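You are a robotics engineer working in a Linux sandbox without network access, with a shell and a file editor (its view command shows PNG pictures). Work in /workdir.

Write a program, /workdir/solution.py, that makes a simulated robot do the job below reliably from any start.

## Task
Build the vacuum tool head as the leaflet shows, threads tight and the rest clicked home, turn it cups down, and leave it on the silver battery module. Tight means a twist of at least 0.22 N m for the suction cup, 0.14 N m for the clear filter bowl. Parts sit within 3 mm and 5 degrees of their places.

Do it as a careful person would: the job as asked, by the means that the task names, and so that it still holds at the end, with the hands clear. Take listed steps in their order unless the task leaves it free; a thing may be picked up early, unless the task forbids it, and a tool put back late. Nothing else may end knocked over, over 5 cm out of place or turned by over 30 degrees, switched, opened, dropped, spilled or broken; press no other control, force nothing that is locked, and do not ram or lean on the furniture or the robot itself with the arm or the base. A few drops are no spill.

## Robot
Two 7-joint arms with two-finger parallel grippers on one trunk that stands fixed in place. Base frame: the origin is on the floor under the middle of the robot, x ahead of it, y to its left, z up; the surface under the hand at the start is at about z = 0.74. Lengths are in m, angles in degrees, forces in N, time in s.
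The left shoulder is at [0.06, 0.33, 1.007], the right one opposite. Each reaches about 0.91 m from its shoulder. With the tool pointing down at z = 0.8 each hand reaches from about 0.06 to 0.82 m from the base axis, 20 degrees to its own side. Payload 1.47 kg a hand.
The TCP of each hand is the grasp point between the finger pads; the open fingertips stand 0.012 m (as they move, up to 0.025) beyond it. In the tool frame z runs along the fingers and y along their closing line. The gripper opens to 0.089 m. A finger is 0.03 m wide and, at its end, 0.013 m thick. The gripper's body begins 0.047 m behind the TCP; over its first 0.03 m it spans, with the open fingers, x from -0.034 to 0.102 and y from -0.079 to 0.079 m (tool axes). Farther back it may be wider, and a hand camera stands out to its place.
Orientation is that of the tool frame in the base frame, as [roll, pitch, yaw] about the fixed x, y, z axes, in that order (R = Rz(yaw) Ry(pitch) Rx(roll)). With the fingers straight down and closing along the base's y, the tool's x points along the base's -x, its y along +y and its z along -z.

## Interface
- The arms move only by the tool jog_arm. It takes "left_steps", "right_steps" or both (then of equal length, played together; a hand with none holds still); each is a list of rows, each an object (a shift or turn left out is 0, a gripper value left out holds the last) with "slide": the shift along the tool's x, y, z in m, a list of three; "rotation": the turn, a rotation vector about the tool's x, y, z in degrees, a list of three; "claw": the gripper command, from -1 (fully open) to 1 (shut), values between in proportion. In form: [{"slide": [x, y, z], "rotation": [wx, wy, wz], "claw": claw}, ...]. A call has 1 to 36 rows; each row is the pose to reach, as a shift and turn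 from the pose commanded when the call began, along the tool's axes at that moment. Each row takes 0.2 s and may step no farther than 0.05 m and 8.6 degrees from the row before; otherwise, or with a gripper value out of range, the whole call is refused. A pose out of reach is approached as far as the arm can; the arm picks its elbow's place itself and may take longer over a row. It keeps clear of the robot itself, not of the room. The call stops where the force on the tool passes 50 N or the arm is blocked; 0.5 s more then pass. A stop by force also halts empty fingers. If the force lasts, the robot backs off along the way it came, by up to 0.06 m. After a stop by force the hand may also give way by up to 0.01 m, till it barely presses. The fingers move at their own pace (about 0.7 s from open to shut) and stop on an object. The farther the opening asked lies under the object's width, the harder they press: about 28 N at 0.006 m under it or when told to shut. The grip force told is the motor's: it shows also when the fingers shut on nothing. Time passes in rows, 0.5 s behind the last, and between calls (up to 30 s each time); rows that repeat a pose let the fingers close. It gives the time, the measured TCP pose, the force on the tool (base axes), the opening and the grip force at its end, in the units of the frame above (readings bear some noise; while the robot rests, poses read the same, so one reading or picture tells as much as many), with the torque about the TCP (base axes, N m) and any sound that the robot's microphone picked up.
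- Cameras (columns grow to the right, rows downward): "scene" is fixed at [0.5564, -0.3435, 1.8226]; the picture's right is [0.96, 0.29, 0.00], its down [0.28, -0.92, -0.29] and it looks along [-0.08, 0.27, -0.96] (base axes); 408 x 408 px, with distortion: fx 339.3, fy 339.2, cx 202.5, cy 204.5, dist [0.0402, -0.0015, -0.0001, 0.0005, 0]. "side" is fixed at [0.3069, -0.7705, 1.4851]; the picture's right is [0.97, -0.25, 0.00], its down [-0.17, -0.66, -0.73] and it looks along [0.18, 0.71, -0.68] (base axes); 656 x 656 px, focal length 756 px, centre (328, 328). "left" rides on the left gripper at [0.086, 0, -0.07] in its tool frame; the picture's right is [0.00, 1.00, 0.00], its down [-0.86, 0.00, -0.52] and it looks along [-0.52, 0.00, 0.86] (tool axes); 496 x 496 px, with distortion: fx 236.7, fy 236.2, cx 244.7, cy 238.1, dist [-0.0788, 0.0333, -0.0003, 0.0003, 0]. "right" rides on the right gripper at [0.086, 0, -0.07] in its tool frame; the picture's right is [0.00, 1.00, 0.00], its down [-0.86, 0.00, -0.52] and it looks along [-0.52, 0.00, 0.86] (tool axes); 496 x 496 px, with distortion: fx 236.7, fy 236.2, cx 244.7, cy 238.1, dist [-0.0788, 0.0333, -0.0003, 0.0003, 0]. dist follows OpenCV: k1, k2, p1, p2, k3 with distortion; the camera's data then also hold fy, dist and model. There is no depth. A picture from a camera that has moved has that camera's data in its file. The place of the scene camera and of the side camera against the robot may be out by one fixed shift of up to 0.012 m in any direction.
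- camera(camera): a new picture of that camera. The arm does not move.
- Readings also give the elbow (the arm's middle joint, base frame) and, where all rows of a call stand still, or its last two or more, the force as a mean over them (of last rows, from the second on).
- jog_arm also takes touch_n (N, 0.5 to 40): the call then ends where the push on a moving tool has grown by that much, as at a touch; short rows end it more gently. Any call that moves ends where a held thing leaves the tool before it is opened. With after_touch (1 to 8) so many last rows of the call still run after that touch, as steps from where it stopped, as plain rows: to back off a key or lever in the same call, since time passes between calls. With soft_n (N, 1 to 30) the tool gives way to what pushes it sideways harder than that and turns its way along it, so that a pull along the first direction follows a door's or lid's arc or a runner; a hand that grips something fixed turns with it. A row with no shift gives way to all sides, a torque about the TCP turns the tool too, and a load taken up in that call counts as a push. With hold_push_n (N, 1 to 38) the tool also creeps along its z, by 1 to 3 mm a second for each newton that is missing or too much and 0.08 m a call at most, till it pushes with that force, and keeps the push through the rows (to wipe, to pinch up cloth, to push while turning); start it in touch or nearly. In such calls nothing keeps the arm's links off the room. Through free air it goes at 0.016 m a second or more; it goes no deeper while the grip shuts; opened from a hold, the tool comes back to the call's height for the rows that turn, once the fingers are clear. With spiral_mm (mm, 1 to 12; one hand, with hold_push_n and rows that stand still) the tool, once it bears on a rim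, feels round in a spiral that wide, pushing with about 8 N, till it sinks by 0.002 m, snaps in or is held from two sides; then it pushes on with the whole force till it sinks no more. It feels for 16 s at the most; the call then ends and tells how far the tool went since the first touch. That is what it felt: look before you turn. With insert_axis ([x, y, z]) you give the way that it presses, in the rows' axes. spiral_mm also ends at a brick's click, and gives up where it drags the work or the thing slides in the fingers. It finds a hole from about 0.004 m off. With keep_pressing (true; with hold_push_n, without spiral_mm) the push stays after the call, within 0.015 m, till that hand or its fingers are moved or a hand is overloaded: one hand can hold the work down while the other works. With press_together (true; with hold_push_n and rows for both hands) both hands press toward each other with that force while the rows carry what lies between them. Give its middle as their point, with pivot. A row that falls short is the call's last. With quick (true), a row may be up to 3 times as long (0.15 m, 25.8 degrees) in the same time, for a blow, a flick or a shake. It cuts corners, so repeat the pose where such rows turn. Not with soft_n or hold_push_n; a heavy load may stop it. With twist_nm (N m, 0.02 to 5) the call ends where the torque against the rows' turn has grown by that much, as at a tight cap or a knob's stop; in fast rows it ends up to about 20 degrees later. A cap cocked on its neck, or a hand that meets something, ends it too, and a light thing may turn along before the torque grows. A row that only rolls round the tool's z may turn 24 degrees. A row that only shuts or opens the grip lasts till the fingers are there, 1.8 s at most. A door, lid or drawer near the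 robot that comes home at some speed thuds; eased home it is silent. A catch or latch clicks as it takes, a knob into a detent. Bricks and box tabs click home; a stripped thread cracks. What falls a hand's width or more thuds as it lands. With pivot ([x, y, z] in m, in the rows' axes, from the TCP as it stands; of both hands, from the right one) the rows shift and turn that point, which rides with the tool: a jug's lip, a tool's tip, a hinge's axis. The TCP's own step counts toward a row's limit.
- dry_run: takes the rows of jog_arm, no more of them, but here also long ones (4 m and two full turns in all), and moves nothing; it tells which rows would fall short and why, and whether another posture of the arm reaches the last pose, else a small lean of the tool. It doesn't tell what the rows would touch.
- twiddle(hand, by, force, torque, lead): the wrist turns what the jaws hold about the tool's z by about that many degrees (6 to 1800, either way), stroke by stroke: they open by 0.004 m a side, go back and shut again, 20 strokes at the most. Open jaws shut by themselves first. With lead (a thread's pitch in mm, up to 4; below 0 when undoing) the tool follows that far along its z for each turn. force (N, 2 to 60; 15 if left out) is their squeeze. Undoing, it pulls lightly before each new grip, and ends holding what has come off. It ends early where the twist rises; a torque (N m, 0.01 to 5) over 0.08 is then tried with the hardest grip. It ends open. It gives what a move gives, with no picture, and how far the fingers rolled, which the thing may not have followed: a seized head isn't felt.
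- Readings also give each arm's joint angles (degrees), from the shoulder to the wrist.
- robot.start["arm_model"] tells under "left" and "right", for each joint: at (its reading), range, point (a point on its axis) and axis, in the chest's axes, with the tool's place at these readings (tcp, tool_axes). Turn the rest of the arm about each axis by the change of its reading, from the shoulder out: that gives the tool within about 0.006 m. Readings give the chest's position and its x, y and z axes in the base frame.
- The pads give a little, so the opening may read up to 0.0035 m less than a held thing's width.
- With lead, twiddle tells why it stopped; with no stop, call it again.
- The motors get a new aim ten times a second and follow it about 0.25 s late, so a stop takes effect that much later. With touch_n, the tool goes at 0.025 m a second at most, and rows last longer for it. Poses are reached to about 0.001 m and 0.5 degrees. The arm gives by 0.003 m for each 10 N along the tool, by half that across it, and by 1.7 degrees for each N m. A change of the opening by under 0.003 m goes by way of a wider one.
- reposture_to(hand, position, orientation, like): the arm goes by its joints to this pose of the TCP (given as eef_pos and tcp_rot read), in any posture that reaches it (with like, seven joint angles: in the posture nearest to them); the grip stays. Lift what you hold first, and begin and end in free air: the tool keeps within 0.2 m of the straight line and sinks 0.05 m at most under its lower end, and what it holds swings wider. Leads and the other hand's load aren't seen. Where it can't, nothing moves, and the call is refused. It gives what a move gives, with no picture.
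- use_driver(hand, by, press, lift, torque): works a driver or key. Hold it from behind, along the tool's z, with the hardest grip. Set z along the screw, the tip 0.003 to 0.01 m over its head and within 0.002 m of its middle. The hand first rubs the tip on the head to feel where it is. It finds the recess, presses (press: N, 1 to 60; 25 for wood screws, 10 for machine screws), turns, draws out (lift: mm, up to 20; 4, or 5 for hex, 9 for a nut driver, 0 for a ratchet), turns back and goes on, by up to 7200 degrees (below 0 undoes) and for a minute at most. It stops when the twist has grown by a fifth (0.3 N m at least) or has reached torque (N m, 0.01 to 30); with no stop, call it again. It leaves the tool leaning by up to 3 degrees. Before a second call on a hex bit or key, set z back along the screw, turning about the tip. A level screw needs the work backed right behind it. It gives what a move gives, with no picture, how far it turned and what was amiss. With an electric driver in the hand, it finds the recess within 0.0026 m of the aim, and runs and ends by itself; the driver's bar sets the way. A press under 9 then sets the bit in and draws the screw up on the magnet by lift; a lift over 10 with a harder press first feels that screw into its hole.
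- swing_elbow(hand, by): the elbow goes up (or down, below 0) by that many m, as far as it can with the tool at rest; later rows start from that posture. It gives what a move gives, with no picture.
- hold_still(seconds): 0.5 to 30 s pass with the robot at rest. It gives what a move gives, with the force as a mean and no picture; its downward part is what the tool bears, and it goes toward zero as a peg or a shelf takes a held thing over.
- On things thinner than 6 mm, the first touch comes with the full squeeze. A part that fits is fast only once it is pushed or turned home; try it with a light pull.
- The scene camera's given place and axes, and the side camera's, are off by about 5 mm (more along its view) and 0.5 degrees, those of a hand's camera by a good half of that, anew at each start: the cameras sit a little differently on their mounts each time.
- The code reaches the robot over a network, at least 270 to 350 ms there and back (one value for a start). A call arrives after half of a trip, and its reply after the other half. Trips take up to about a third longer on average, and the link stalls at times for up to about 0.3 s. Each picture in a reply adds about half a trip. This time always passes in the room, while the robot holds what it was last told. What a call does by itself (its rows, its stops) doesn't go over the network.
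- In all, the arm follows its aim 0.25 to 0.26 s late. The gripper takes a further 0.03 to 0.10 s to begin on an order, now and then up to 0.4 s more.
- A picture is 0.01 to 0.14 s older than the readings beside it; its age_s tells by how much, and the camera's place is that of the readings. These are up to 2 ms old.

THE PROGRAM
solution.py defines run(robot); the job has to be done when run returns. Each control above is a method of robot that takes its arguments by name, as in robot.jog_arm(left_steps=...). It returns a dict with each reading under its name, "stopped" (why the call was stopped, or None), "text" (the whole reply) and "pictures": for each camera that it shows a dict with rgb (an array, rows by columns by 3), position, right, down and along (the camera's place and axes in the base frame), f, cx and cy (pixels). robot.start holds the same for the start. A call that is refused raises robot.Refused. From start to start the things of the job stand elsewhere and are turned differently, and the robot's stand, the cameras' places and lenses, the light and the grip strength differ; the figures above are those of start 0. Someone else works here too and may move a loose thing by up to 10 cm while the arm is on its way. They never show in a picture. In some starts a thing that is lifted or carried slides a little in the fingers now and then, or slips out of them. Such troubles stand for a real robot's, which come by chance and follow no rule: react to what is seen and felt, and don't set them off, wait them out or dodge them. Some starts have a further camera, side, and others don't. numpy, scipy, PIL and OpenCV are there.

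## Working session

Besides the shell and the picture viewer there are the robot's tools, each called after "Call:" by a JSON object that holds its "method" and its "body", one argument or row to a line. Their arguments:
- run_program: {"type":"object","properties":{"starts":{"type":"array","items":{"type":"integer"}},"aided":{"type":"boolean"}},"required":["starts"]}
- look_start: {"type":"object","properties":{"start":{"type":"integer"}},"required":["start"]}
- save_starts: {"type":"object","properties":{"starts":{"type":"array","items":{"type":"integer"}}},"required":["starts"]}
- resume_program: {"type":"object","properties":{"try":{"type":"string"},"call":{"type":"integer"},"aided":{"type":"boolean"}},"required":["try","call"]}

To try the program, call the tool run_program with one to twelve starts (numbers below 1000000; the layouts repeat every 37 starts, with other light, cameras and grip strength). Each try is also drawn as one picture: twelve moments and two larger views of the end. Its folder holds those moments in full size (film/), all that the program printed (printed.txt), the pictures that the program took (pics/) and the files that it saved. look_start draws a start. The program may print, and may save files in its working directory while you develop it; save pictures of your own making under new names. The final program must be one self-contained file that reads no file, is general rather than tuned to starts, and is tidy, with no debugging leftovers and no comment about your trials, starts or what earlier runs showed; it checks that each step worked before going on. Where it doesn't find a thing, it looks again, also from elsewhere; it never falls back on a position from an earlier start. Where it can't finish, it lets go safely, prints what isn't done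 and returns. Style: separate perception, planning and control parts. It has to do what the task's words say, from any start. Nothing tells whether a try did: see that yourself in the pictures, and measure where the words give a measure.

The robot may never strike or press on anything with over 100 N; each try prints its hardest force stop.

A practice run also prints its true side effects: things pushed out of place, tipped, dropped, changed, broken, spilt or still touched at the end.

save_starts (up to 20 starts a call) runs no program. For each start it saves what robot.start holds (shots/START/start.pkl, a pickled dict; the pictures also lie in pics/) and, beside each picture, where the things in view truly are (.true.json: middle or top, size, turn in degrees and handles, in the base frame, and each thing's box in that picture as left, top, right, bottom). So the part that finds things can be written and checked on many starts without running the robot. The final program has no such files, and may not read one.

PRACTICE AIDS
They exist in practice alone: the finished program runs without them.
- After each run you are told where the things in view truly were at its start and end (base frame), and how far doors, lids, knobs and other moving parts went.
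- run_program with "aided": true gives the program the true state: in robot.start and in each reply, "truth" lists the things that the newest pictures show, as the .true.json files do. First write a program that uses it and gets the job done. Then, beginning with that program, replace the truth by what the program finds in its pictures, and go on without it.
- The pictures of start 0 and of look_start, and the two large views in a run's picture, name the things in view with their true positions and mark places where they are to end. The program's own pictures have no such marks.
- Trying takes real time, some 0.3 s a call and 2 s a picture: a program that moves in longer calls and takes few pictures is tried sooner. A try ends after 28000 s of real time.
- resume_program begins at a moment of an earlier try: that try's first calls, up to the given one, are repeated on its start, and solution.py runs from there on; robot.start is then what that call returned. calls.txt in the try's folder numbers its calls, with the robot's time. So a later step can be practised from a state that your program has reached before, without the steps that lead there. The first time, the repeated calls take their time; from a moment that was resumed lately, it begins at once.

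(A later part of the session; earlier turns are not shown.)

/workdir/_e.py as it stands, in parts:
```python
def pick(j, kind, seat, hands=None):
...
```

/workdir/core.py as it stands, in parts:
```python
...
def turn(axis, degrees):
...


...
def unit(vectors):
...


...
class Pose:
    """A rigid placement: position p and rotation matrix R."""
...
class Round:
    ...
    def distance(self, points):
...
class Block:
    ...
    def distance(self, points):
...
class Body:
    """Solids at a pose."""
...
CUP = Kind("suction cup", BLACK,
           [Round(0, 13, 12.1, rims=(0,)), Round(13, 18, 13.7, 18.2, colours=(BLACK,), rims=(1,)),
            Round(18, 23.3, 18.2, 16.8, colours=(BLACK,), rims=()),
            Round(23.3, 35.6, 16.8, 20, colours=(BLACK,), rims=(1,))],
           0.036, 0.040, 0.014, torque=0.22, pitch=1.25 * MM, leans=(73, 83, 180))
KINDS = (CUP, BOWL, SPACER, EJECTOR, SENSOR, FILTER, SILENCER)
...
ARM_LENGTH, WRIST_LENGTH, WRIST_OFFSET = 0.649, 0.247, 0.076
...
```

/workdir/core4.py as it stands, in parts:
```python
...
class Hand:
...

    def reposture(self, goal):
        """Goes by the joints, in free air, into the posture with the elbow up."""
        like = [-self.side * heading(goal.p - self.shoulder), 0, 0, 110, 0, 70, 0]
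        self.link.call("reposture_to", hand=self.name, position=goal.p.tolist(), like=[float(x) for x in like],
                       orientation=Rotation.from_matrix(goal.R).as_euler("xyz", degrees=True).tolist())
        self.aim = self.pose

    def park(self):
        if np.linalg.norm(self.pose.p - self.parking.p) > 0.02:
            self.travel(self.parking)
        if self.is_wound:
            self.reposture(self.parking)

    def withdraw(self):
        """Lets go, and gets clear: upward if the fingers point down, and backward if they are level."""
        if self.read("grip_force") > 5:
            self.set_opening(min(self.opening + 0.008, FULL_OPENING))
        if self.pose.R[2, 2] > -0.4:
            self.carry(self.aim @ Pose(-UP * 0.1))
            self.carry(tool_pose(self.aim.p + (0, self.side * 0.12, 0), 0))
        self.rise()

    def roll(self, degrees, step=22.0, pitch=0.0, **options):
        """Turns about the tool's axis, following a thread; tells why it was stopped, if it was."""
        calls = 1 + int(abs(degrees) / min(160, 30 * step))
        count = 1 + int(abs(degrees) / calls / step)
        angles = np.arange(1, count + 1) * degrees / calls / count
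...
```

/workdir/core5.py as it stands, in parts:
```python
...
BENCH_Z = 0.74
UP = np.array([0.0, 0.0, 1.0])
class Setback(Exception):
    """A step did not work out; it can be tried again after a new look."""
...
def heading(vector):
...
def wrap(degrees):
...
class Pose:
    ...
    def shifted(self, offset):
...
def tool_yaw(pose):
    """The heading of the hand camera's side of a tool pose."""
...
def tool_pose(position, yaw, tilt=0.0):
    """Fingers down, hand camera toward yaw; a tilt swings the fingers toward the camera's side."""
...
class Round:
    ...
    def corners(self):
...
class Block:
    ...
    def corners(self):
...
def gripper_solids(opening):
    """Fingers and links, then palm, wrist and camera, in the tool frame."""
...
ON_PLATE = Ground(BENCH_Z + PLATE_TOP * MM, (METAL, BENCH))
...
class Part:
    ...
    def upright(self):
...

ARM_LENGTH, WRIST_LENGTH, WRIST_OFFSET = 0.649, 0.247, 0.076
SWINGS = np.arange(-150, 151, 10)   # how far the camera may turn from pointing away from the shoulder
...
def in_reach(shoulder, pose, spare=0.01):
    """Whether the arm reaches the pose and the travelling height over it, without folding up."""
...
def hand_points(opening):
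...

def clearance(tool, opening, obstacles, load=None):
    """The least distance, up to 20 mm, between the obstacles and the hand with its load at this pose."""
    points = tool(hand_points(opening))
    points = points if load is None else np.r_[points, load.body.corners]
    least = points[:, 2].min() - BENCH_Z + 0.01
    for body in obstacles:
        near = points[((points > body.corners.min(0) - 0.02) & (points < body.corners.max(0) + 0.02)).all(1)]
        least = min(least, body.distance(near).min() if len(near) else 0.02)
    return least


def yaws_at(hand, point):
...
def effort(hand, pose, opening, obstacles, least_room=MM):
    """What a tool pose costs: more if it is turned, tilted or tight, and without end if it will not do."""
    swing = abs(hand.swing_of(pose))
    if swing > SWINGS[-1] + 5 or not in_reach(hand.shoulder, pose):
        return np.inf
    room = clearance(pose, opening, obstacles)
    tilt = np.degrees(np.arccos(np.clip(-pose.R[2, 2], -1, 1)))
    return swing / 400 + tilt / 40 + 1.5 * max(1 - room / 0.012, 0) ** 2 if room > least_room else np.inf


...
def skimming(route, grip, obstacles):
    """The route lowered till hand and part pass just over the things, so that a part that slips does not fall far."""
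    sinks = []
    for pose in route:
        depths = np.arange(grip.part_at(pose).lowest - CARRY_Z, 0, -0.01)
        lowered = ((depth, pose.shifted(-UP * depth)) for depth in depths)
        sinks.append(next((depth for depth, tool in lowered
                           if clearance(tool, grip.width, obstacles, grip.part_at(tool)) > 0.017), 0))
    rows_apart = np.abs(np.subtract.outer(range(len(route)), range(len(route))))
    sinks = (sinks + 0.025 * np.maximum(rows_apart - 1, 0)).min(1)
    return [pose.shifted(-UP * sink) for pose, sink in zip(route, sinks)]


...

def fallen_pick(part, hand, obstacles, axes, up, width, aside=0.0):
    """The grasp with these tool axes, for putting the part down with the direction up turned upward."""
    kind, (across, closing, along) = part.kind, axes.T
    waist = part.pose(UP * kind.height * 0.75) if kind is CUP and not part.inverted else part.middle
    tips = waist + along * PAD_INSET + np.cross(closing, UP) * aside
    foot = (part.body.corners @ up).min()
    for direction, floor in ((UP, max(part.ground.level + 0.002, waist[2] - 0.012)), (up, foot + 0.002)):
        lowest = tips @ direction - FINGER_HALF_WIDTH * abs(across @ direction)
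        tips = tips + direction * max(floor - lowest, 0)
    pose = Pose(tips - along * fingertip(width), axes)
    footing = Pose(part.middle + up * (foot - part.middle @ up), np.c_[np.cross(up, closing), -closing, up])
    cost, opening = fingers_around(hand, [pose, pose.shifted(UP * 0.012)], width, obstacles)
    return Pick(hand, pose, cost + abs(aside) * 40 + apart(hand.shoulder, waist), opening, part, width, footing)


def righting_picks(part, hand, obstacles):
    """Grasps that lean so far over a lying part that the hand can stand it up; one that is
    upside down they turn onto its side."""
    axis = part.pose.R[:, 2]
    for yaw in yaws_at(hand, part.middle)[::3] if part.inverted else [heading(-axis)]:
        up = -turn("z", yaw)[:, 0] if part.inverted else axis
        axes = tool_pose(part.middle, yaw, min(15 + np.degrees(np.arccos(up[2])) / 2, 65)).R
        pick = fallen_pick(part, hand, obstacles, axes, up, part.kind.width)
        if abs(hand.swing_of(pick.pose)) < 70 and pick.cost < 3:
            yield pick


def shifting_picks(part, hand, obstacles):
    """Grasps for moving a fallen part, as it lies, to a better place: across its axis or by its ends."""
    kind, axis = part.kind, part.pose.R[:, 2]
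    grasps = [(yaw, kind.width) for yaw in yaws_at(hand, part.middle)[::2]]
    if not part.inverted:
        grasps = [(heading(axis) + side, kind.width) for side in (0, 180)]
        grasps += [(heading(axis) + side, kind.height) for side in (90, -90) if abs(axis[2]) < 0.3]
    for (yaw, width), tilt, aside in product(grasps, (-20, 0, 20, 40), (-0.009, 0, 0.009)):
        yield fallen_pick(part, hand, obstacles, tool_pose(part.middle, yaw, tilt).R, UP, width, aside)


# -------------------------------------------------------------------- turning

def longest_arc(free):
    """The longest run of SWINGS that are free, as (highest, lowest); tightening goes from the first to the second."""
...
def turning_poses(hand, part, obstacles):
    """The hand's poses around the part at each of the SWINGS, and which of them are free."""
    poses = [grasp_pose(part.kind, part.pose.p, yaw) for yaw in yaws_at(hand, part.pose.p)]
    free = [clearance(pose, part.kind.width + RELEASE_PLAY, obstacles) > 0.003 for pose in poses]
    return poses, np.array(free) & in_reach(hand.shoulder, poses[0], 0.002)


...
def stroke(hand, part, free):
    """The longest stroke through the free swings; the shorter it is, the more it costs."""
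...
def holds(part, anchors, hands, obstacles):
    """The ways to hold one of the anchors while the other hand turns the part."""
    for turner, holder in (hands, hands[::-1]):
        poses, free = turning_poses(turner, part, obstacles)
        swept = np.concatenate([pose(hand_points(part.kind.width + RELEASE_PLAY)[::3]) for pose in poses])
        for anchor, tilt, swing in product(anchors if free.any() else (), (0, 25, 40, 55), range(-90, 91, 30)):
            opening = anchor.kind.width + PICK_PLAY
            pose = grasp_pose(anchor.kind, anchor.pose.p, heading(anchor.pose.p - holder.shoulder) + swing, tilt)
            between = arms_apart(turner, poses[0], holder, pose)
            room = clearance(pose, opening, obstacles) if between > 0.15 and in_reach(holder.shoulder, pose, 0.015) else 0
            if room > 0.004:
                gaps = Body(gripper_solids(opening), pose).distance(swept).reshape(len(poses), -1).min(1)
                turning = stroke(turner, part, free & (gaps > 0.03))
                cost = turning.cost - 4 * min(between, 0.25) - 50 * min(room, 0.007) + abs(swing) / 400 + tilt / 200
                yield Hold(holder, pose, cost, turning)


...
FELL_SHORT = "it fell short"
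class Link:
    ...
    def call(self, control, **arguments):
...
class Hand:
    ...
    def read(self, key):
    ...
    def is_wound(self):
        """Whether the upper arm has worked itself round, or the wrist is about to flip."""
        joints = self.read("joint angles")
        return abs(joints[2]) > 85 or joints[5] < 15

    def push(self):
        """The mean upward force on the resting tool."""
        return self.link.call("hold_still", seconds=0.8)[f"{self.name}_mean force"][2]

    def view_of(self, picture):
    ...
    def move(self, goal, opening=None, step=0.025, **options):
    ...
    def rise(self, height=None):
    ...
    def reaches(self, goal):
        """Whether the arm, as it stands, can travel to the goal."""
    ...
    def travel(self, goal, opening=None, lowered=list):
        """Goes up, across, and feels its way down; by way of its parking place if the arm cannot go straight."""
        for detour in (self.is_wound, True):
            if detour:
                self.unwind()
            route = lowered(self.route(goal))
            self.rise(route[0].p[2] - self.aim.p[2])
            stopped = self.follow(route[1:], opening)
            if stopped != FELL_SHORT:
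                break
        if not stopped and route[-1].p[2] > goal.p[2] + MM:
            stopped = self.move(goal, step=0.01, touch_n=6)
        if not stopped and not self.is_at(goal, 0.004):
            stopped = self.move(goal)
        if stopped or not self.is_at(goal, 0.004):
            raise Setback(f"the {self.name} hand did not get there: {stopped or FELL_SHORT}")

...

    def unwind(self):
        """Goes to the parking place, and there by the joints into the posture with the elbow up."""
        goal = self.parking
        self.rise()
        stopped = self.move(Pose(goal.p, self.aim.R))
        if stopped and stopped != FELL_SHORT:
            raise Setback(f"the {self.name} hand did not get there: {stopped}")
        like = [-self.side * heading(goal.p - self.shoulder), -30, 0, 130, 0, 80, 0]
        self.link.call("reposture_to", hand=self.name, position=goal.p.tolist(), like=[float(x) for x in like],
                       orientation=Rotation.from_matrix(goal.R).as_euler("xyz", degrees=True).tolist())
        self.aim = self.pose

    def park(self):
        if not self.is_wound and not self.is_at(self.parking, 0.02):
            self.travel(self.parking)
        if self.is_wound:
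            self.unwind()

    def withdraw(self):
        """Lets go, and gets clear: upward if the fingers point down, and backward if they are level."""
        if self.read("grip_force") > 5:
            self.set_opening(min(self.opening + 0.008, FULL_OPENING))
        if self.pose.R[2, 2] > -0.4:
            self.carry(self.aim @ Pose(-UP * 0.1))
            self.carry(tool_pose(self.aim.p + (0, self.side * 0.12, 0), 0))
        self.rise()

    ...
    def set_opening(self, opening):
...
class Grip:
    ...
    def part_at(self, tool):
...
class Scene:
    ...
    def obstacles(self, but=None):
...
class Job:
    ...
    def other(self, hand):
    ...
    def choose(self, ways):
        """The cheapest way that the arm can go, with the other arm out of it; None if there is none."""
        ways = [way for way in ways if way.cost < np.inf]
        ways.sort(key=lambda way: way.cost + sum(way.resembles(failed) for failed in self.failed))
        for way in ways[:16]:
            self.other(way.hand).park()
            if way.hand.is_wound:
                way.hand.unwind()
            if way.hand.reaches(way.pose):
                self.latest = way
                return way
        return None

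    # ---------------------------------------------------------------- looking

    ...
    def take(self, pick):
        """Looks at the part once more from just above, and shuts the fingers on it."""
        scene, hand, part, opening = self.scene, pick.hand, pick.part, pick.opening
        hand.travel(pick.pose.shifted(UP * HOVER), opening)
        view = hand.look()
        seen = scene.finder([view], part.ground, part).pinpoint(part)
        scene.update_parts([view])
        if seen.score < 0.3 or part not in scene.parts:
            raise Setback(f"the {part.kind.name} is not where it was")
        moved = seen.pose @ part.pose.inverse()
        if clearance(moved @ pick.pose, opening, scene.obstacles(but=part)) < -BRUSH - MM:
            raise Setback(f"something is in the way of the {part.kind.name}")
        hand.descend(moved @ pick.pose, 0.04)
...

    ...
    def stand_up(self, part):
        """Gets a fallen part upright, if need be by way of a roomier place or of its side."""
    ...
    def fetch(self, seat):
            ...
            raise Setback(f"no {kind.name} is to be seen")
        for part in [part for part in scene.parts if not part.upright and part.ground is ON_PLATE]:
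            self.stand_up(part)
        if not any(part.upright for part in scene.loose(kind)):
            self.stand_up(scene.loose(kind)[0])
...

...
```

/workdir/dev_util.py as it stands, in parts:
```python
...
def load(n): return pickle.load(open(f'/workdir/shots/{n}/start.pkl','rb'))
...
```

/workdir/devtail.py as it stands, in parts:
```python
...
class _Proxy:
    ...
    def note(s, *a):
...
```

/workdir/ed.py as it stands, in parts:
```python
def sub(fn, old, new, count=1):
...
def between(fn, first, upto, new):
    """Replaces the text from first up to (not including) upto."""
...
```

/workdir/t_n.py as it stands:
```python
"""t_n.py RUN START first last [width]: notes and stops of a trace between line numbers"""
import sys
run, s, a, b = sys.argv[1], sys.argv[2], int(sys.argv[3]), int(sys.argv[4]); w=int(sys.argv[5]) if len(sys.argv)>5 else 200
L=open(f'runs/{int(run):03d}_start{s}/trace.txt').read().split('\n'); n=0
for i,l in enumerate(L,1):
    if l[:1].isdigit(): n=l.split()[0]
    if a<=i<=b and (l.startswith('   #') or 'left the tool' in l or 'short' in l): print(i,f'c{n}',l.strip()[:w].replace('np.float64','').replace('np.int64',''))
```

View /workdir/runs/023_start8/film.png

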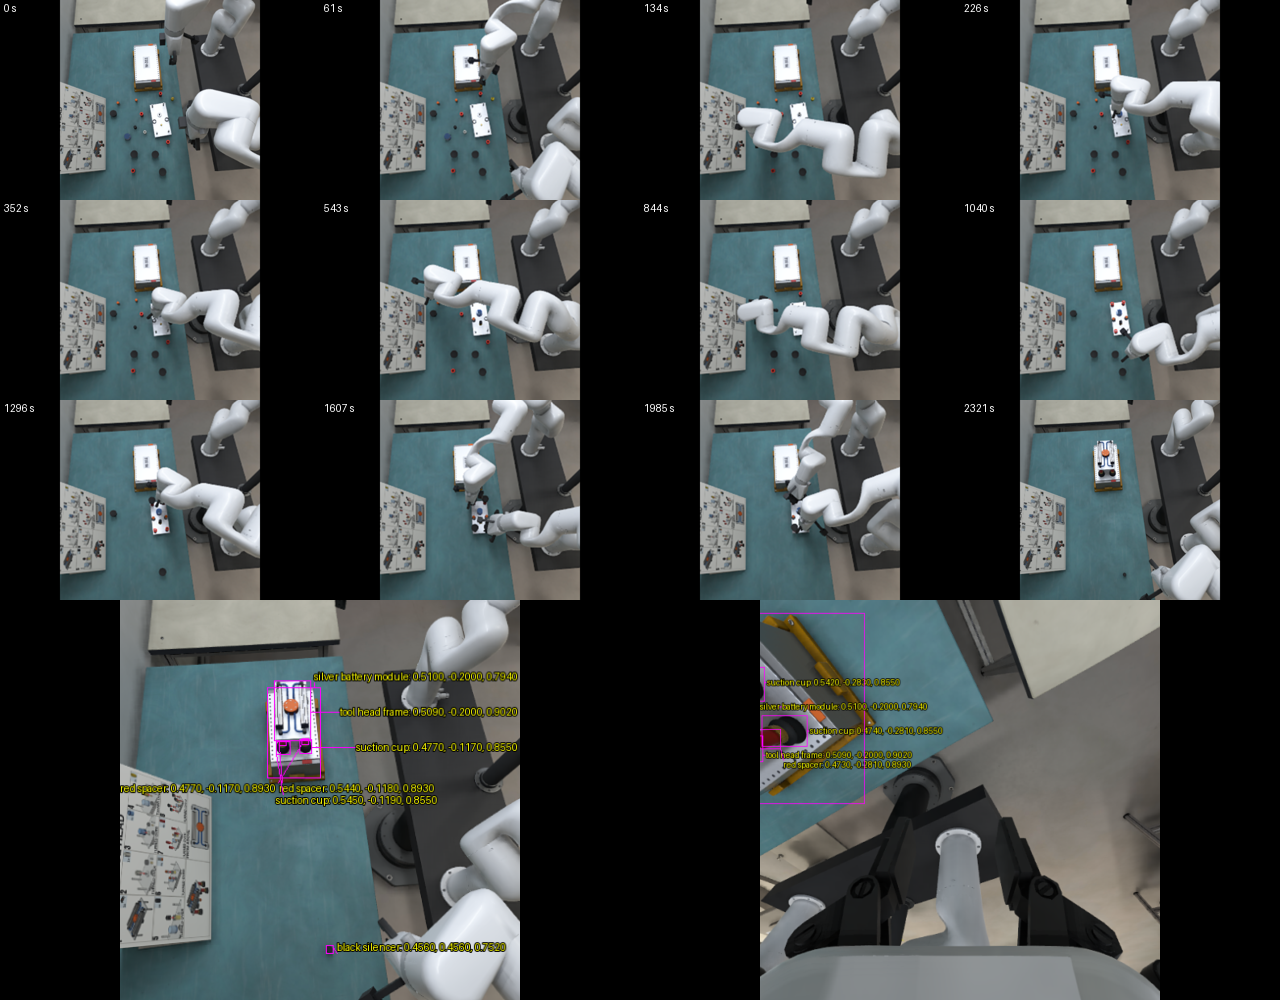

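```bash
cd /workdir && for s in 2 5 14; do echo == $s; grep -n "SETBACK" runs/023_start$s/trace.txt | cut -c1-150 | grep -v "reposture\|not to be seen"; done; for s in 2 5 14; do for n in $(grep -n "SETBACK the fingers" runs/023_start$s/trace.txt | cut -d: -f1); do echo == $s $n; sed -n "$((n-8)),$((n+1))p" runs/023_start$s/trace.txt | cut -c1-260 | grep -v camera; done; done
```

```text
== 2
398:   # SETBACK the left hand shut to 0 mm instead of 40
497:   # SETBACK the fingers of the right hand met something
534:   # SETBACK the suction cup sits askew in the fingers
579:   # SETBACK the fingers of the left hand met something
613:   # SETBACK the fingers of the right hand met something
648:   # SETBACK the fingers of the right hand met something
1124:   # SETBACK the held thing left the tool (on purpose)
== 5
91:   # SETBACK the held thing left the tool (on purpose)
296:   # SETBACK the held thing left the tool (on purpose)
486:   # SETBACK the held thing left the tool (on purpose)
663:   # SETBACK the held thing left the tool (on purpose)
781:   # SETBACK the fingers of the left hand met something
== 14
55:   # SETBACK the right hand did not get there: stopped in row 2 (right hand): the held thing left the tool; the commanded pose is now the measured 
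102:   # SETBACK the fingers of the right hand met something
146:   # SETBACK the fingers of the right hand met something
1031:   # SETBACK the held thing left the tool (on purpose)
== 2 497
350 l jog_arm choose>park>travel  t=819 p[ 330.4  480.1 1050. ] r[179.8, 0.1, 29.7] F[ 0.4 -0.5  0.7] T[-0.05, -0.02, -0.03] o88.9 g0  
   # TAKE suction cup right [356.41 433.37 755.87] yaw 122 z [-0.44  0.71 -0.55] cost 2.35
351 r jog_arm stand_up>take>travel  t=823 p[354.4 -10.2 975.4] r[-180.0, -29.8, 50.9] F[-0.5  0.7 -0.1] T[-0.04, 0.05, -0.01] o56.0 g0  
352 r jog_arm stand_up>take>travel  t=827 p[377.3 398.6 910.8] r[179.8, -56.2, 121.9] F[-0.9 -0.6 -0.1] T[-0.04, -0.05, 0.04] o56.0 g0  
353 r jog_arm take>travel>move {'touch_n': 6} t=832 p[376.8 399.9 821.9] r[-180.0, -56.4, 121.8] F[ 0.3  0.  -1.1] T[0.05, 0.01, 0.0] o56.0 g0  
   # seen [-0.02 -0.55] 0.77
355 r jog_arm stand_up>take>descend {'touch_n': 5} t=836 p[379.4 403.1 786.5] r[178.6, -57.2, 122.4] F[ 0.8  0.8 -0.1] T[0.0, 0.01, -0.01] o56.0 g0 the right forearm leant on something, up to 26 N 
   # SETBACK the fingers of the right hand met something
   # frame [0.385, 0.035, 0.779] y-99.0 t1 [0.739, 0.819] spacer [0.364, 0.121, 0.787] y-152.0 t1 [0.766, 0.807] spacer [0.407, -0.051, 0.79] y-10.0 t1 [0.77, 0.81] spacer [0.432, 0.111, 0.787] y-42.0 t1 [0.766, 0.807] spacer [0.339, -0.041, 0.79] y171.0 t1 [0
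== 2 579
   # examined suction cup [494.08   7.6  758.06] [-0.57 -0.81  0.12] [(0.91, 270)]
   # TAKE suction cup left [504.39  22.19 755.87] yaw -35 z [ 0.  0. -1.] cost 0.55
417 l jog_arm stand_up>take>travel  t=1022 p[488.9   0.2 909.7] r[-179.8, 0.0, -35.6] F[ 0.2  0.2 -0.2] T[-0.01, 0.02, 0.0] o51.7 g0  
418 l jog_arm take>travel>move {'touch_n': 6} t=1026 p[488.7  -0.5 825.6] r[-179.8, 0.0, -35.4] F[-0.3  0.1  0.4] T[-0.02, 0.0, -0.01] o51.7 g0  
   # seen [ 0.73 -0.85] 0.66
420 l jog_arm stand_up>take>descend {'touch_n': 5} t=1032 p[490.3   0.9 782.3] r[179.8, -0.1, -35.3] F[ 1.1 -0.1  0.2] T[-0.02, -0.02, 0.03] o51.7 g0  stopped in row 13 (left hand): the force on the tool changed by as muc
   # SETBACK the fingers of the left hand met something
   # frame [0.385, 0.034, 0.778] y-99.0 t0 [0.74, 0.816] cup [0.493, 0.003, 0.757] y100.0 t75 [0.728, 0.785]
== 2 613
442 l jog_arm choose>park>travel  t=1106 p[ 329.8  480.7 1050.2] r[179.9, 0.0, 30.0] F[-0.2  0.8 -0.8] T[-0.01, -0.02, 0.02] o88.6 g0  
   # TAKE suction cup right [503.33  19.08 752.14] yaw -36 z [ 0.  0. -1.] cost 0.72
443 r jog_arm stand_up>take>travel  t=1111 p[471.7 -54.5 926.9] r[180.0, -0.3, -35.1] F[0.2 0.5 0.4] T[-0.04, -0.02, 0.03] o52.2 g0  
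444 r jog_arm stand_up>take>travel  t=1113 p[488.   -2.6 911.4] r[-179.9, -0.2, -35.5] F[-0.1  0.1 -0.3] T[-0.01, -0.03, -0.03] o52.2 g0  
445 r jog_arm take>travel>move {'touch_n': 6} t=1117 p[487.4  -2.8 826.8] r[179.9, 0.3, -35.6] F[-0.5  0.4  0.5] T[0.02, -0.01, 0.03] o52.2 g0  
   # seen [-0.19 -2.2 ] 0.81
447 r jog_arm stand_up>take>descend {'touch_n': 5} t=1122 p[488.9  -2.2 783.9] r[-179.3, -0.2, -36.6] F[ 0.  -0.3  0.4] T[0.02, -0.01, 0.02] o52.2 g0  stopped in row 13 (right hand): the force on the tool changed by as mu
   # SETBACK the fingers of the right hand met something
   # frame [0.385, 0.034, 0.778] y-99.0 t0 [0.74, 0.816] cup [0.493, 0.004, 0.757] y97.0 t71 [0.727, 0.786]
== 2 648
470 l jog_arm choose>park>travel  t=1186 p[ 328.8  479.5 1050.3] r[179.8, -0.3, 29.9] F[0.6 0.4 0. ] T[0.04, 0.01, 0.02] o89.1 g0  
   # TAKE suction cup right [503.09  18.35 752.14] yaw 144 z [ 0.  0. -1.] cost 0.81
471 r jog_arm stand_up>take>travel  t=1191 p[ 444.6 -132.3  946.6] r[179.9, 0.7, 96.7] F[0.4 0.8 1. ] T[0.0, 0.02, -0.01] o52.2 g0  
472 r jog_arm stand_up>take>travel  t=1193 p[488.3  -3.5 910.9] r[-179.9, -0.2, 143.9] F[-0.6 -0.3 -0.4] T[0.02, 0.0, 0.04] o52.2 g0  
473 r jog_arm take>travel>move {'touch_n': 6} t=1197 p[488.   -2.1 826. ] r[-180.0, -0.2, 143.7] F[ 0.5 -0.9 -0.1] T[0.0, 0.0, -0.02] o52.2 g0  
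   # seen [-1.92  0.17] 0.74
475 r jog_arm stand_up>take>descend {'touch_n': 5} t=1202 p[486.5  -0.5 782.8] r[179.4, 0.1, 144.8] F[0.2 0.3 0.5] T[-0.01, -0.02, 0.0] o52.2 g0  stopped in row 13 (right hand): the force on the tool changed by as mu
   # SETBACK the fingers of the right hand met something
   # frame [0.385, 0.034, 0.778] y-99.0 t0 [0.74, 0.816] cup [0.491, 0.001, 0.757] y119.0 t83 [0.731, 0.784]
== 5 781
   # examined suction cup [425.44 334.21 758.06] [-0.12  0.99  0.12] [(0.96, 301)]
   # TAKE suction cup left [427.57 316.47 755.87] yaw 7 z [ 0.  0. -1.] cost 0.38
555 l jog_arm travel>rise>move  t=1349 p[422.5 309.4 909.7] r[-179.7, -0.2, 85.4] F[-0.7 -0.2 -0.5] T[-0.01, -0.02, -0.04] o89.2 g0  
556 l jog_arm stand_up>take>travel  t=1352 p[425.2 341.  909.7] r[179.9, -0.1, 6.6] F[ 0.5  0.3 -0.3] T[0.0, 0.07, 0.0] o51.9 g0  
557 l jog_arm take>travel>move {'touch_n': 6} t=1356 p[424.8 343.3 825.1] r[179.9, 0.0, 7.1] F[-0.5 -0.5  0.3] T[0.03, -0.01, 0.01] o51.9 g0  
   # seen [0.24 0.03] 0.82
559 l jog_arm stand_up>take>descend {'touch_n': 5} t=1361 p[424.3 343.6 785. ] r[179.8, 0.0, 7.3] F[-0.6 -0.5  1.6] T[-0.04, 0.0, -0.01] o51.9 g1  stopped in row 12 (left hand): the force on the tool changed by as muc
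   # SETBACK the fingers of the left hand met something
   # frame [0.477, -0.051, 0.778] y-92.0 t0 [0.74, 0.816] spacer [0.508, -0.134, 0.787] y34.0 t180 [0.767, 0.807] cup [0.426, 0.336, 0.757] y-158.0 t72 [0.724, 0.789]
== 14 102
   # examined white filter [ 557.71 -163.06  749.2 ] [-0.49 -0.87  0.  ] [(0.83, 78)]
   # TAKE white filter right [ 563.57 -152.59  749.2 ] yaw 61 z [ 0.  0. -1.] cost 6.28
60 r jog_arm stand_up>take>travel  t=174 p[ 557.6 -163.5  910.1] r[-179.8, 0.0, 60.5] F[ 0.3 -0.1  0. ] T[0.02, -0.01, -0.01] o24.2 g0  
61 r jog_arm take>travel>move {'touch_n': 6} t=178 p[ 557.7 -163.1  817.3] r[-179.8, 0.1, 60.6] F[ 0.1 -0.6 -0.7] T[0.0, 0.01, -0.04] o24.2 g0  
   # seen [0.33 0.59] 0.94
63 r jog_arm stand_up>take>descend {'touch_n': 5} t=182 p[ 560.  -163.2  797.6] r[179.9, 0.1, 65.0] F[-0.4  0.5 -0.6] T[-0.01, -0.01, -0.01] o24.2 g0  stopped in row 7 (right hand): the force on the tool changed by as muc
   # SETBACK the fingers of the right hand met something
   # frame [0.466, -0.078, 0.778] y100.0 t0 [0.74, 0.816] filter [0.558, -0.163, 0.749] y-26.0 t90 [0.737, 0.76]
== 14 146
   # examined white filter [ 558.29 -162.5   749.2 ] [0.48 0.88 0.  ] [(0.9, 117)]
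   # TAKE white filter right [ 552.52 -173.02  749.2 ] yaw -29 z [ 0.3  -0.16 -0.94] cost 4.30
83 r jog_arm stand_up>take>travel  t=247 p[ 561.6 -168.3  909.9] r[180.0, -16.1, -2.2] F[-0.1  0.5 -0.6] T[-0.02, -0.01, -0.03] o29.5 g0  
84 r jog_arm stand_up>take>travel  t=248 p[ 561.1 -164.   909.5] r[179.9, -19.9, -28.7] F[1.  0.  0.9] T[0.01, 0.03, 0.02] o29.5 g0  
85 r jog_arm take>travel>move {'touch_n': 6} t=253 p[ 560.7 -163.8  819.8] r[179.9, -19.9, -28.6] F[ 0.3 -0.1  0. ] T[-0.01, 0.03, 0.02] o29.5 g0  
   # seen [ 1.17 -1.22] 0.88
87 r jog_arm stand_up>take>descend {'touch_n': 5} t=256 p[ 561.5 -163.4  795.8] r[179.9, -20.0, -25.9] F[-0.9  1.1  0.1] T[-0.03, -0.07, -0.09] o29.5 g0  stopped in row 8 (right hand): the force on the tool changed by as muc
   # SETBACK the fingers of the right hand met something
   # frame [0.466, -0.078, 0.778] y100.0 t0 [0.74, 0.816] filter [0.558, -0.163, 0.749] y-26.0 t90 [0.737, 0.76]
```

```bash
cd /workdir && export OMP_NUM_THREADS=1 OPENBLAS_NUM_THREADS=1; python t_n.py 23 2 385 580 210 | grep -v "found red\|found orange\|found yel"; python - <<'E'
import pickle,numpy as np
L=[x for x in pickle.load(open('runs/023_start2/log.pkl','rb')) if x[0]!='dry_run']
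for i in (350,351,352,353,355): r=L[i][2]; print(i,r['right_joint angles'],r['right_elbow'],r['right_eef_pos'])
print(L[355][2]['text'][-400:])
E
python t_pics.py 23 14 62 86 full
```

```text
389 c279 # frame [-1.27  2.03 -0.85] 0.82 1081
390 c279 # sits suction cup [-0.23 -0.3  70.95] [71.47916666666667] 0.92 226
391 c279 # TAKE suction cup left [415.15 333.83 740.  ] yaw 1 z [ 0.  0. -1.] cost 0.22
395 c282 # seen [-0.34  0.1 ] 0.97
398 c284 # SETBACK the left hand shut to 0 mm instead of 40
399 c284 # frame [0.385, 0.032, 0.778] y-99.0 t0 [0.74, 0.816] cup [0.365, 0.418, 0.757] y-173.0 t83 [0.731, 0.784]
416 c300 # find frame 0.75 (array([384.58,  32.53, 740.  ]), -98.58009041956764, (0.9999999999999997))
417 c300 # found suction cup [620.4  103.41 758.  ] 0.98 [0. 0. 1.]
418 c300 # found suction cup [388.33 175.21 758.  ] 0.90 [0. 0. 1.]
419 c300 # found suction cup [365.99 418.33 758.06] 0.92 [ 0.5  -0.86  0.12]
420 c300 # TAKE suction cup left [620.4  103.41 740.  ] yaw -22 z [ 0.  0. -1.] cost 0.08
424 c303 # seen [-0.81  0.11] 0.95
432 c310 # in hand [ 0.17 -0.02 -0.21] tilt -0.3 0.69 221
433 c310 # frame [ 0.23  0.52 -0.35] 0.86 710
437 c313 # rests at 74.6 of 72.0
439 c314 # spiral to 71.8 [0.3, -2.3, 5.6]
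441 c315 # arc ((150), (-150)) stroke 150 height 71.1
445 c318 # pull 5.1 at 1.6
450 c322 # frame [0.49 2.41 0.74] 0.88 1167
451 c322 # sits suction cup [-0.18 -0.19 71.03] [71.47916666666667] 0.88 225
452 c322 # TAKE suction cup left [388.33 175.21 740.  ] yaw 85 z [ 0.  0. -1.] cost 5.90
456 c325 # seen [-0.63 -0.07] 0.82
462 c330 # in hand [-1.03  0.18 -0.22] tilt 0.4 0.82 223
463 c330 # frame [-0.28  0.06 -0.24] 0.83 811
468 c334 # rests at 72.1 of 72.0
470 c335 # arc ((150), (-150)) stroke 150 height 71.4
474 c338 # pull 2.4 at 1.6
479 c342 # frame [ 0.2  -0.33  0.01] 0.90 1164
480 c342 # sits suction cup [-0.2  -0.18 70.8 ] [71.47916666666667] 0.92 226
488 c349 # examined suction cup [365.78 418.16 758.06] [ 0.52 -0.84  0.12] [(0.97, 326)]
490 c350 # TAKE suction cup right [356.41 433.37 755.87] yaw 122 z [-0.44  0.71 -0.55] cost 2.35
495 c354 # seen [-0.02 -0.55] 0.77
497 c355 # SETBACK the fingers of the right hand met something
498 c355 # frame [0.385, 0.035, 0.779] y-99.0 t1 [0.739, 0.819] spacer [0.364, 0.121, 0.787] y-152.0 t1 [0.766, 0.807] spacer [0.407, -0.051, 0.79] y-10.0 t1 [0.77, 0.81] spacer [0.432, 0.111, 0.787] y-42.0 t1 [0.766, 0
513 c369 # find frame 0.82 (array([385.38,  34.46, 740.  ]), -98.51544069546135, (0.9999999999999999))
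520 c375 # sits suction cup [ 0.03 -0.54 74.89] (67, 72, 75) 0.17 621
521 c375 # found suction cup [372.56 409.59 758.  ] 0.51 [0. 0. 1.]
522 c375 # TAKE suction cup left [372.56 409.59 740.  ] yaw 14 z [ 0.  0. -1.] cost 0.39
526 c378 # seen [-0.36  8.25] 0.31
533 c384 # in hand [0.45 0.23 7.77] tilt -0.2 0.28 212
534 c384 # SETBACK the suction cup sits askew in the fingers
535 c384 # frame [0.385, 0.034, 0.778] y-99.0 t0 [0.74, 0.816] cup [0.409, -0.061, 0.852] y-90.0 t83 [0.824, 0.88]
540 c388 # SET DOWN [500.   0. 740.] yaw -37 z [-0.  0. -1.] cost 0.00
545 c392 # down at 2.5
563 c409 # find frame 0.77 (array([385.09,  34.81, 740.  ]), -98.23254051376063, (0.9999999999999999))
564 c409 # found suction cup [493.53   6.63 758.06] 0.77 [-0.56 -0.82  0.12]
572 c416 # examined suction cup [494.08   7.6  758.06] [-0.57 -0.81  0.12] [(0.91, 270)]
573 c416 # TAKE suction cup left [504.39  22.19 755.87] yaw -35 z [ 0.  0. -1.] cost 0.55
577 c419 # seen [ 0.73 -0.85] 0.66
579 c420 # SETBACK the fingers of the left hand met something
580 c420 # frame [0.385, 0.034, 0.778] y-99.0 t0 [0.74, 0.816] cup [0.493, 0.003, 0.757] y100.0 t75 [0.728, 0.785]
350 [-29.0, -33.4, 0.1, 133.3, -0.1, 80.3, 1.1] [-0.0421, -0.2718, 1.2778] [0.3301, -0.4794, 1.0511]
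351 [20.5, -27.1, 27.3, 150.0, 30.3, 27.2, -26.4] [-0.0334, -0.3403, 1.2885] [0.3544, -0.0102, 0.9754]
352 [43.9, 63.0, 26.2, 51.4, 37.4, 51.4, -89.6] [0.2482, -0.1179, 1.0975] [0.3773, 0.3986, 0.9108]
353 [44.2, 72.0, 27.8, 49.2, 37.5, 47.4, -95.7] [0.2562, -0.1085, 1.054] [0.3768, 0.3999, 0.8219]
355 [45.0, 77.6, 28.8, 45.0, 37.4, 46.0, -98.3] [0.2523, -0.1018, 1.0246] [0.3794, 0.4031, 0.7865]
e: [0.0, 0.01, -0.01]
right_opening: 0.056
right_grip_force: 0.1
right_joint angles: [45.0, 77.6, 28.8, 45.0, 37.4, 46.0, -98.3]
right_elbow: [0.2523, -0.1018, 1.0246]
right joints allow a turn about the tool's z of: [280.0, -80.0]
the right forearm leant on something, up to 26 N
chest position: [-0.0003, -0.0004, 1.007]
chest axes: [[1.0, 0.0, 0.0004], [0.0, 1.0, 0.0001], [-0.0004, -0.0001, 1.0]]
```

View /workdir/v/a.png

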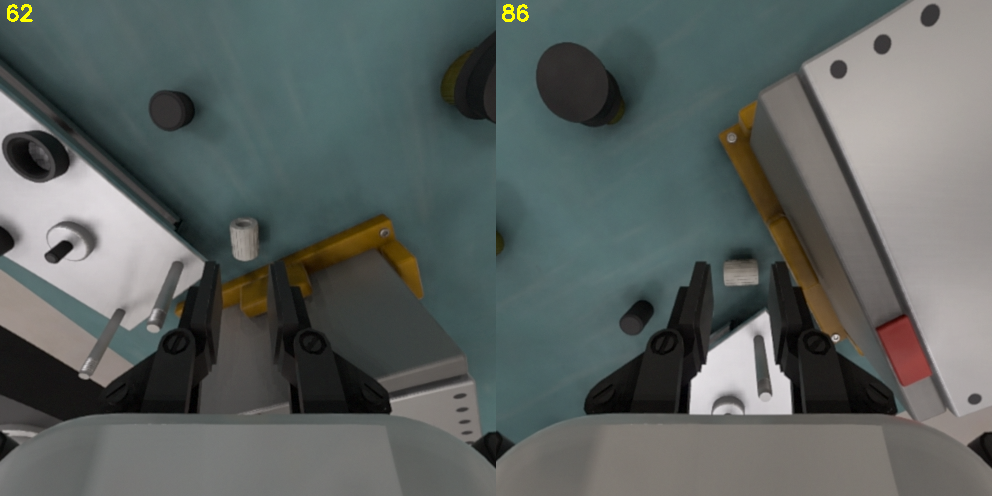

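```bash
cd /workdir && export OMP_NUM_THREADS=1 OPENBLAS_NUM_THREADS=1; python - <<'E'
import pickle,numpy as np,glob,re,collections
from core import *
from t_fk import *
L=[x for x in pickle.load(open('runs/023_start2/log.pkl','rb')) if x[0]!='dry_run']
m=L[0][2]['arm_model']['right']
def chain(m,q):
    P=[np.array(p,float) for p in m['point']]; A=[np.array(a,float) for a in m['axis']]
    for i in range(6,-1,-1):
        r=Rot.from_rotvec(unit(A[i])*np.radians(q[i]-m['at'][i])).as_matrix(); c=P[i].copy()
        for k in range(i+1,7): P[k]=r@(P[k]-c)+c; A[k]=r@A[k]
    return np.array(P)+[0,0,1.007],np.array(A)
r=L[355][2]; P,A=chain(m,r['right_joint angles']); print(P[3],P[4],A[4],A[5])
pose=Pose(r['right_eef_pos'],turn('xyz',r['right_tcp_rot'])); sh=P[0]; axis=pose.R[:,2]; o=pose.p-sh
print('model wrist',pose.p-WRIST_LENGTH*axis-WRIST_OFFSET*unit(o-axis*(o@axis)))
for t in L[354][2]['truth']+L[349][2]['truth']+L[342][2]['truth']:
    if 'cup' in t['name'] and t['centre'][2]>0.8:
        b=Body(CUP.solids,Pose(np.array(t['centre'])-[0,0,.018])); s=np.linspace(0,.3,31); d=b.distance(P[4]+s[:,None]*A[4]*np.sign(A[4]@(sh-P[4]))); print(t['centre'],d.min(),s[d.argmin()])
sc=collections.defaultdict(list); fo=collections.defaultdict(list)
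for f in glob.glob('runs/02[23]_start*/trace.txt'):
    for l in open(f):
        if '# TAKE' in l: k=[k.name for k in KINDS if k.name in l][0]
        if '# seen' in l: sc[k].append(float(l.split()[-1]))
        if '# found' in l and '[0. 0. 1.]' in l: fo[[k.name for k in KINDS if k.name in l][0]].append(float(l.split(']')[1].split()[0]))
for k in sc: print(k,len(sc[k]),sorted(sc[k])[:6],'found',len(fo[k]),sorted(fo[k])[:6])
E
grep -h "leant\|touched the\|bumped\|struck" runs/02[0-3]_start*/trace.txt | cut -c1-60,150-330 | head
```

```text
[ 0.251 -0.103  1.025] [0.418 0.191 0.928] [ 0.341  0.823 -0.453] [-0.165  0.527  0.834]
model wrist [0.423 0.182 0.914]
[0.34, -0.042, 0.829] 0.1755838679574824 0.16
[0.364, 0.12, 0.83] 0.10368812600426429 0.02
[0.431, 0.11, 0.829] 0.10213125214733748 0.01
[0.34, -0.042, 0.829] 0.1755838679574824 0.16
[0.364, 0.12, 0.83] 0.10368812600426429 0.02
[0.431, 0.11, 0.829] 0.10213125214733748 0.01
[0.34, -0.042, 0.829] 0.1755838679574824 0.16
[0.364, 0.12, 0.83] 0.10368812600426429 0.02
[0.431, 0.11, 0.829] 0.10213125214733748 0.01
white filter 38 [0.0, 0.11, 0.49, 0.52, 0.56, 0.59] found 30 [0.45, 0.79, 0.83, 0.84, 0.84, 0.85]
clear filter bowl 27 [0.75, 0.75, 0.76, 0.76, 0.78, 0.83] found 52 [0.76, 0.78, 0.79, 0.82, 0.84, 0.85]
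yellow ejector 32 [0.92, 0.94, 0.94, 0.96, 0.99, 0.99] found 62 [0.89, 0.9, 0.92, 0.95, 0.96, 0.96]
black silencer 28 [0.72, 0.82, 0.87, 0.91, 0.95, 0.95] found 66 [0.87, 0.88, 0.89, 0.9, 0.9, 0.91]
orange tipped sensor 49 [0.51, 0.8, 0.86, 0.89, 0.89, 0.9] found 136 [0.78, 0.79, 0.8, 0.8, 0.8, 0.8]
red spacer 93 [0.58, 0.58, 0.59, 0.59, 0.62, 0.8] found 315 [0.62, 0.63, 0.63, 0.63, 0.66, 0.67]
suction cup 89 [0.0, 0.0, 0.31, 0.6, 0.66, 0.67] found 351 [0.51, 0.75, 0.83, 0.83, 0.83, 0.84]
355 r jog_arm stand_up>take>descend {'touch_n': 5} t=836 p[3he right forearm leant on something, up to 26 N 
356 r jog_arm withdraw>rise>move  t=839 p[377.8 400.4 895.3]eant on something, up to 26 N 
```

```bash
cd /workdir && export OMP_NUM_THREADS=1 OPENBLAS_NUM_THREADS=1
cat > p.py <<'E'
from ed import *
# ---- planning: forearm
sub(D, '''def clearance(tool, opening, obstacles, load=None):
    """The least distance, up to 20 mm, between the obstacles and the hand with its load at this pose."""
    points = tool(hand_points(opening))
    points = points if load is None else np.r_[points, load.body.corners]
    least = points[:, 2].min() - BENCH_Z + 0.01
    for body in obstacles:
        near = points[((points > body.corners.min(0) - 0.02) & (points < body.corners.max(0) + 0.02)).all(1)]
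        least = min(least, body.distance(near).min() if len(near) else 0.02)
    return least
''', '''def forearm_points(shoulder, tool):
    """Points inside the wrist and the near half of the forearm, which bulge along the wrist's hinge."""
    axis = tool.R[:, 2]
    along = unit(tool.p - WRIST_LENGTH * axis - shoulder - UP * 0.2)
    hinge = unit(np.cross(along, axis))
    wrist = tool.p - WRIST_LENGTH * axis - WRIST_OFFSET * np.cross(axis, hinge)
    return np.array([wrist - along * back + hinge * side for back, side in product((0, 0.07, 0.14), (-0.06, 0, 0.06))])


def gap(points, obstacles, limit):
    """The least distance, up to the limit, between the points and the obstacles."""
    for body in obstacles:
        near = points[((points > body.corners.min(0) - limit) & (points < body.corners.max(0) + limit)).all(1)]
        limit = min(limit, body.distance(near).min()) if len(near) else limit
        if limit < -0.01:
            break
    return limit


def clearance(hand, tool, opening, obstacles, load=None):
    """The least distance, up to 20 mm, between the obstacles and the arm with its load at this tool pose."""
    points = tool(hand_points(opening))
    points = points if load is None else np.r_[points, load.body.corners]
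    forearm = gap(forearm_points(hand.shoulder, tool), obstacles, FOREARM_RADIUS + 0.02) - FOREARM_RADIUS
    return min(points[:, 2].min() - BENCH_Z + 0.01, gap(points, obstacles, 0.02), forearm)
''')
sub(D, '''def gap(points, obstacles, limit):
    """The least distance, up to the limit, between the points and the obstacles."""
    for body in obstacles:
        near = points[((points > body.corners.min(0) - limit) & (points < body.corners.max(0) + limit)).all(1)]
        limit = min(limit, body.distance(near).min()) if len(near) else limit
        if limit < -0.01:
            break
    return limit
''', '''def gap(points, obstacles, limit):
    """The least distance, up to the limit, between the points and the obstacles."""
    least = limit
    for body in obstacles:
        near = points[((points > body.corners.min(0) - limit) & (points < body.corners.max(0) + limit)).all(1)]
        least = min(least, body.distance(near).min()) if len(near) else least
    return least
''')
sub(D, "ARM_LENGTH, WRIST_LENGTH, WRIST_OFFSET = 0.649, 0.247, 0.076", "ARM_LENGTH, WRIST_LENGTH, WRIST_OFFSET, FOREARM_RADIUS = 0.649, 0.247, 0.076, 0.06")
sub(D, "room = clearance(pose, opening, obstacles)\n", "room = clearance(hand, pose, opening, obstacles)\n")
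sub(D, "if clearance(tool, grip.width, obstacles, grip.part_at(tool)) > 0.017), 0))", "if clearance(grip.hand, tool, grip.width, obstacles, grip.part_at(tool)) > 0.017), 0))")
sub(D, "free = [clearance(pose, part", "free = [clearance(hand, pose, part")
sub(D, '''            room = clearance(pose, opening, obstacles) if between > 0.15 and in_reach(holder.shoulder, pose, 0.015) else 0
''', '''            possible = between > 0.15 and in_reach(holder.shoulder, pose, 0.015)
            room = clearance(holder, pose, opening, obstacles) if possible else 0
''')
sub(D, "gaps = Body(gripper_solids(opening), pose).distance(swept).reshape(len(poses), -1).min(1)\n                turning = stroke(turner, part, free & (gaps > 0.03))",
       "between_hands = Body(gripper_solids(opening), pose).distance(swept).reshape(len(poses), -1).min(1)\n                turning = stroke(turner, part, free & (between_hands > 0.03))")
sub(G, "if clearance(moved @ pick.pose,", "if clearance(hand, moved @ pick.pose,")
# ---- cup by its ends
sub(D, '''    waist = part.pose(UP * kind.height * 0.75) if kind is CUP and not part.inverted else part.middle
''', '''    by_lip = kind is CUP and width == CUP.width and not part.inverted
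    waist = part.pose(UP * kind.height * 0.75) if by_lip else part.middle
''')
sub(D, '''        grasps += [(heading(axis) + side, kind.height) for side in (90, -90) if abs(axis[2]) < 0.3]
''', '''        length = np.ptp(part.body.corners @ unit(axis * [1, 1, 0]))
        grasps += [(heading(axis) + side, round(length, 4)) for side in (90, -90) if abs(axis[2]) < 0.3]
''')
sub(D, '''def fallen_pick(part, hand, obstacles, axes, up, width, aside=0.0):
    """The grasp with these tool axes, for putting the part down with the direction up turned upward."""
    kind, (across, closing, along) = part.kind, axes.T
    by_lip = kind is CUP and width == CUP.width and not part.inverted
    waist = part.pose(UP * kind.height * 0.75) if by_lip else part.middle
''', '''def fallen_pick(part, hand, obstacles, axes, up, aside=0.0):
    """The grasp with these tool axes, for putting the part down with the direction up turned upward."""
    kind, (across, closing, along) = part.kind, axes.T
    waist = part.pose(UP * kind.height * 0.75) if kind is CUP and not part.inverted else part.middle
    span = (part.body.corners - waist) @ closing
    waist, width = waist + closing * (span.max() + span.min()) / 2, round(np.ptp(span), 3)
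''')
sub(D, "pick = fallen_pick(part, hand, obstacles, axes, up, part.kind.width)", "pick = fallen_pick(part, hand, obstacles, axes, up)")
between(D, "def shifting_picks", "\n\n# -------------------------------------------------------------------- turning", '''def shifting_picks(part, hand, obstacles):
    """Grasps for moving a fallen part, as it lies, to a better place: across its axis or by its ends."""
    axis = part.pose.R[:, 2]
    yaws = heading(axis) + np.arange(0, 360, 90 if abs(axis[2]) < 0.35 else 180)
    for yaw, tilt, aside in product(yaws_at(hand, part.middle)[::2] if part.inverted else yaws,
                                    (-20, 0, 20, 40), (-0.009, 0, 0.009)):
        yield fallen_pick(part, hand, obstacles, tool_pose(part.middle, yaw, tilt).R, UP, aside)
''')
# ---- control: unwinding
between(E, "    def unwind(self):", "    def park(self):", '''    def reposture(self, goal):
        """Goes by the joints to a pose, in the posture with the elbow up; tells whether there was a way."""
        like = [-self.side * heading(goal.p - self.shoulder), -10, 0, 115, 0, 70, 0]
        angles = Rotation.from_matrix(goal.R).as_euler("xyz", degrees=True)
        try:
            self.link.call("reposture_to", hand=self.name, position=goal.p.tolist(), orientation=angles.tolist(),
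                           like=[float(angle) for angle in like])
        except Setback:
            return False
        self.aim = self.pose
        return True

    def unwind(self):
        """Parks in the posture with the elbow up, by way of a place where the upper arm stands upright."""
        outward = self.parking.p - self.shoulder
        stage = self.parking.shifted(unit(outward) * [0.15, 0.15, 0])
        self.rise()
        swing = wrap(heading(outward) - heading(self.aim.p - self.shoulder))
        stopped = self.move(Pose(stage.p, turn("z", swing) @ self.aim.R))
        if stopped and stopped != FELL_SHORT:
            raise Setback(f"the {self.name} hand did not get there: {stopped}")
        if not self.reposture(self.parking):
            self.reposture(stage)
            self.move(self.parking)

''')
sub(E, '''        """Whether the upper arm has worked itself round, or the wrist is about to flip."""
        joints = self.read("joint angles")
        return abs(joints[2]) > 85 or joints[5] < 15
''', '''        """Whether the upper arm has worked itself round, or the wrist is about to flip."""
        joints = self.read("joint angles")
        return abs(joints[2]) > 85 or joints[5] < 15

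    @property
    def is_gripping(self):
        return self.read("grip_force") > 5
''')
sub(E, "for detour in (self.is_wound, True):", "for detour in (self.is_wound and not self.is_gripping, True):")
sub(E, '''        if self.read("grip_force") > 5:
            self.set_opening(min''', '''        if self.is_gripping:
            self.set_opening(min''')
sub(G, '''        for way in ways[:16]:
            self.other(way.hand).park()
            if way.hand.is_wound:
                way.hand.unwind()
            if way.hand.reaches(way.pose):
                self.latest = way
                return way
            note('unreachable', way.hand.name, way.pose.p * 1000, way.pose.R[:, 2], tool_yaw(way.pose))  # DEV
        return None
''', '''        for last_resort, way in product((False, True), ways[:16]):
            hand = way.hand
            self.other(hand).park()
            if hand.is_wound and (last_resort or not hand.is_gripping):
                hand.unwind()
            if hand.reaches(way.pose):
                self.latest = way
                return way
            note('unreachable', hand.name, way.pose.p * 1000, way.pose.R[:, 2], tool_yaw(way.pose))  # DEV
        return None
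''')
sub(G, "if seen.score < 0.3 or part not in scene.parts:", "if seen.score < 0.4 or part not in scene.parts:")
sub(G, '''        for part in [part for part in scene.parts if not part.upright and part.ground is ON_PLATE]:
            self.stand_up(part)
''', '''        for part in list(scene.parts):
            if (part.ground is ON_PLATE and not part.upright) or (part.kind is kind and part.score < 0.6):
                self.stand_up(part)
''')
E
python p.py && cat t_plan.py | head -50
```

```text
import sys,time
from core import *
from dev_util import truth, load
class H:
    def __init__(s,st,name):
        s.name=name; s.shoulder=np.array(st["chest position"])+st["arm_model"][name]["point"][0]
def scene_of(n):
    T=truth(n); s=Scene()
    fr=[t for t in T if 'frame' in t['name']][0]; mo=[t for t in T if 'module' in t['name']][0]
    s.frame=Pose((*fr['centre'][:2],BENCH_Z),turn('z',fr['yaw'])); s.module=Pose((*mo['top'][:2],BENCH_Z),turn('z',mo['yaw']))
    s.leaflet=None
    st=load(n); return s,(H(st,'left'),H(st,'right'))
if __name__=='__main__':
  for n in (map(int,sys.argv[1:]) if sys.argv[1:] else range(37)):
    s,hands=scene_of(n); j=Job.__new__(Job); j.scene=s; out=[]
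    t0=time.process_time()
    b=grasp_pose(BOWL,s.frame(s.seats[1].point(27)),0)
    for i in (1,10,11,12,13):
        for k,seat in enumerate(s.seats): seat.height=seat.home if (k<=1 or i>1) else None
        P=plan_tightening(s.seated(s.seats[i]),j.anchors_for(s.seats[i]),hands,s.obstacles())
        out.append('%s%3d t%2d'%(P[0].turner.name[0],P[0].arc[0]-P[0].arc[1],P[0].hold.tilt) if P else '  NONE  ')
    print('%2d'%n,'fr %4.0f %4.0f %4.0f'%(*s.frame.p[:2]*1000,s.frame.yaw),'mo %4.0f %4.0f %4.0f'%(*s.module.p[:2]*1000,s.module.yaw),'bowl reach L%4.0f R%4.0f'%tuple(1000*spare_reach(h.shoulder,overhead(b)) for h in hands),' | '.join(out),'%.0fs'%(time.process_time()-t0),flush=True)
```

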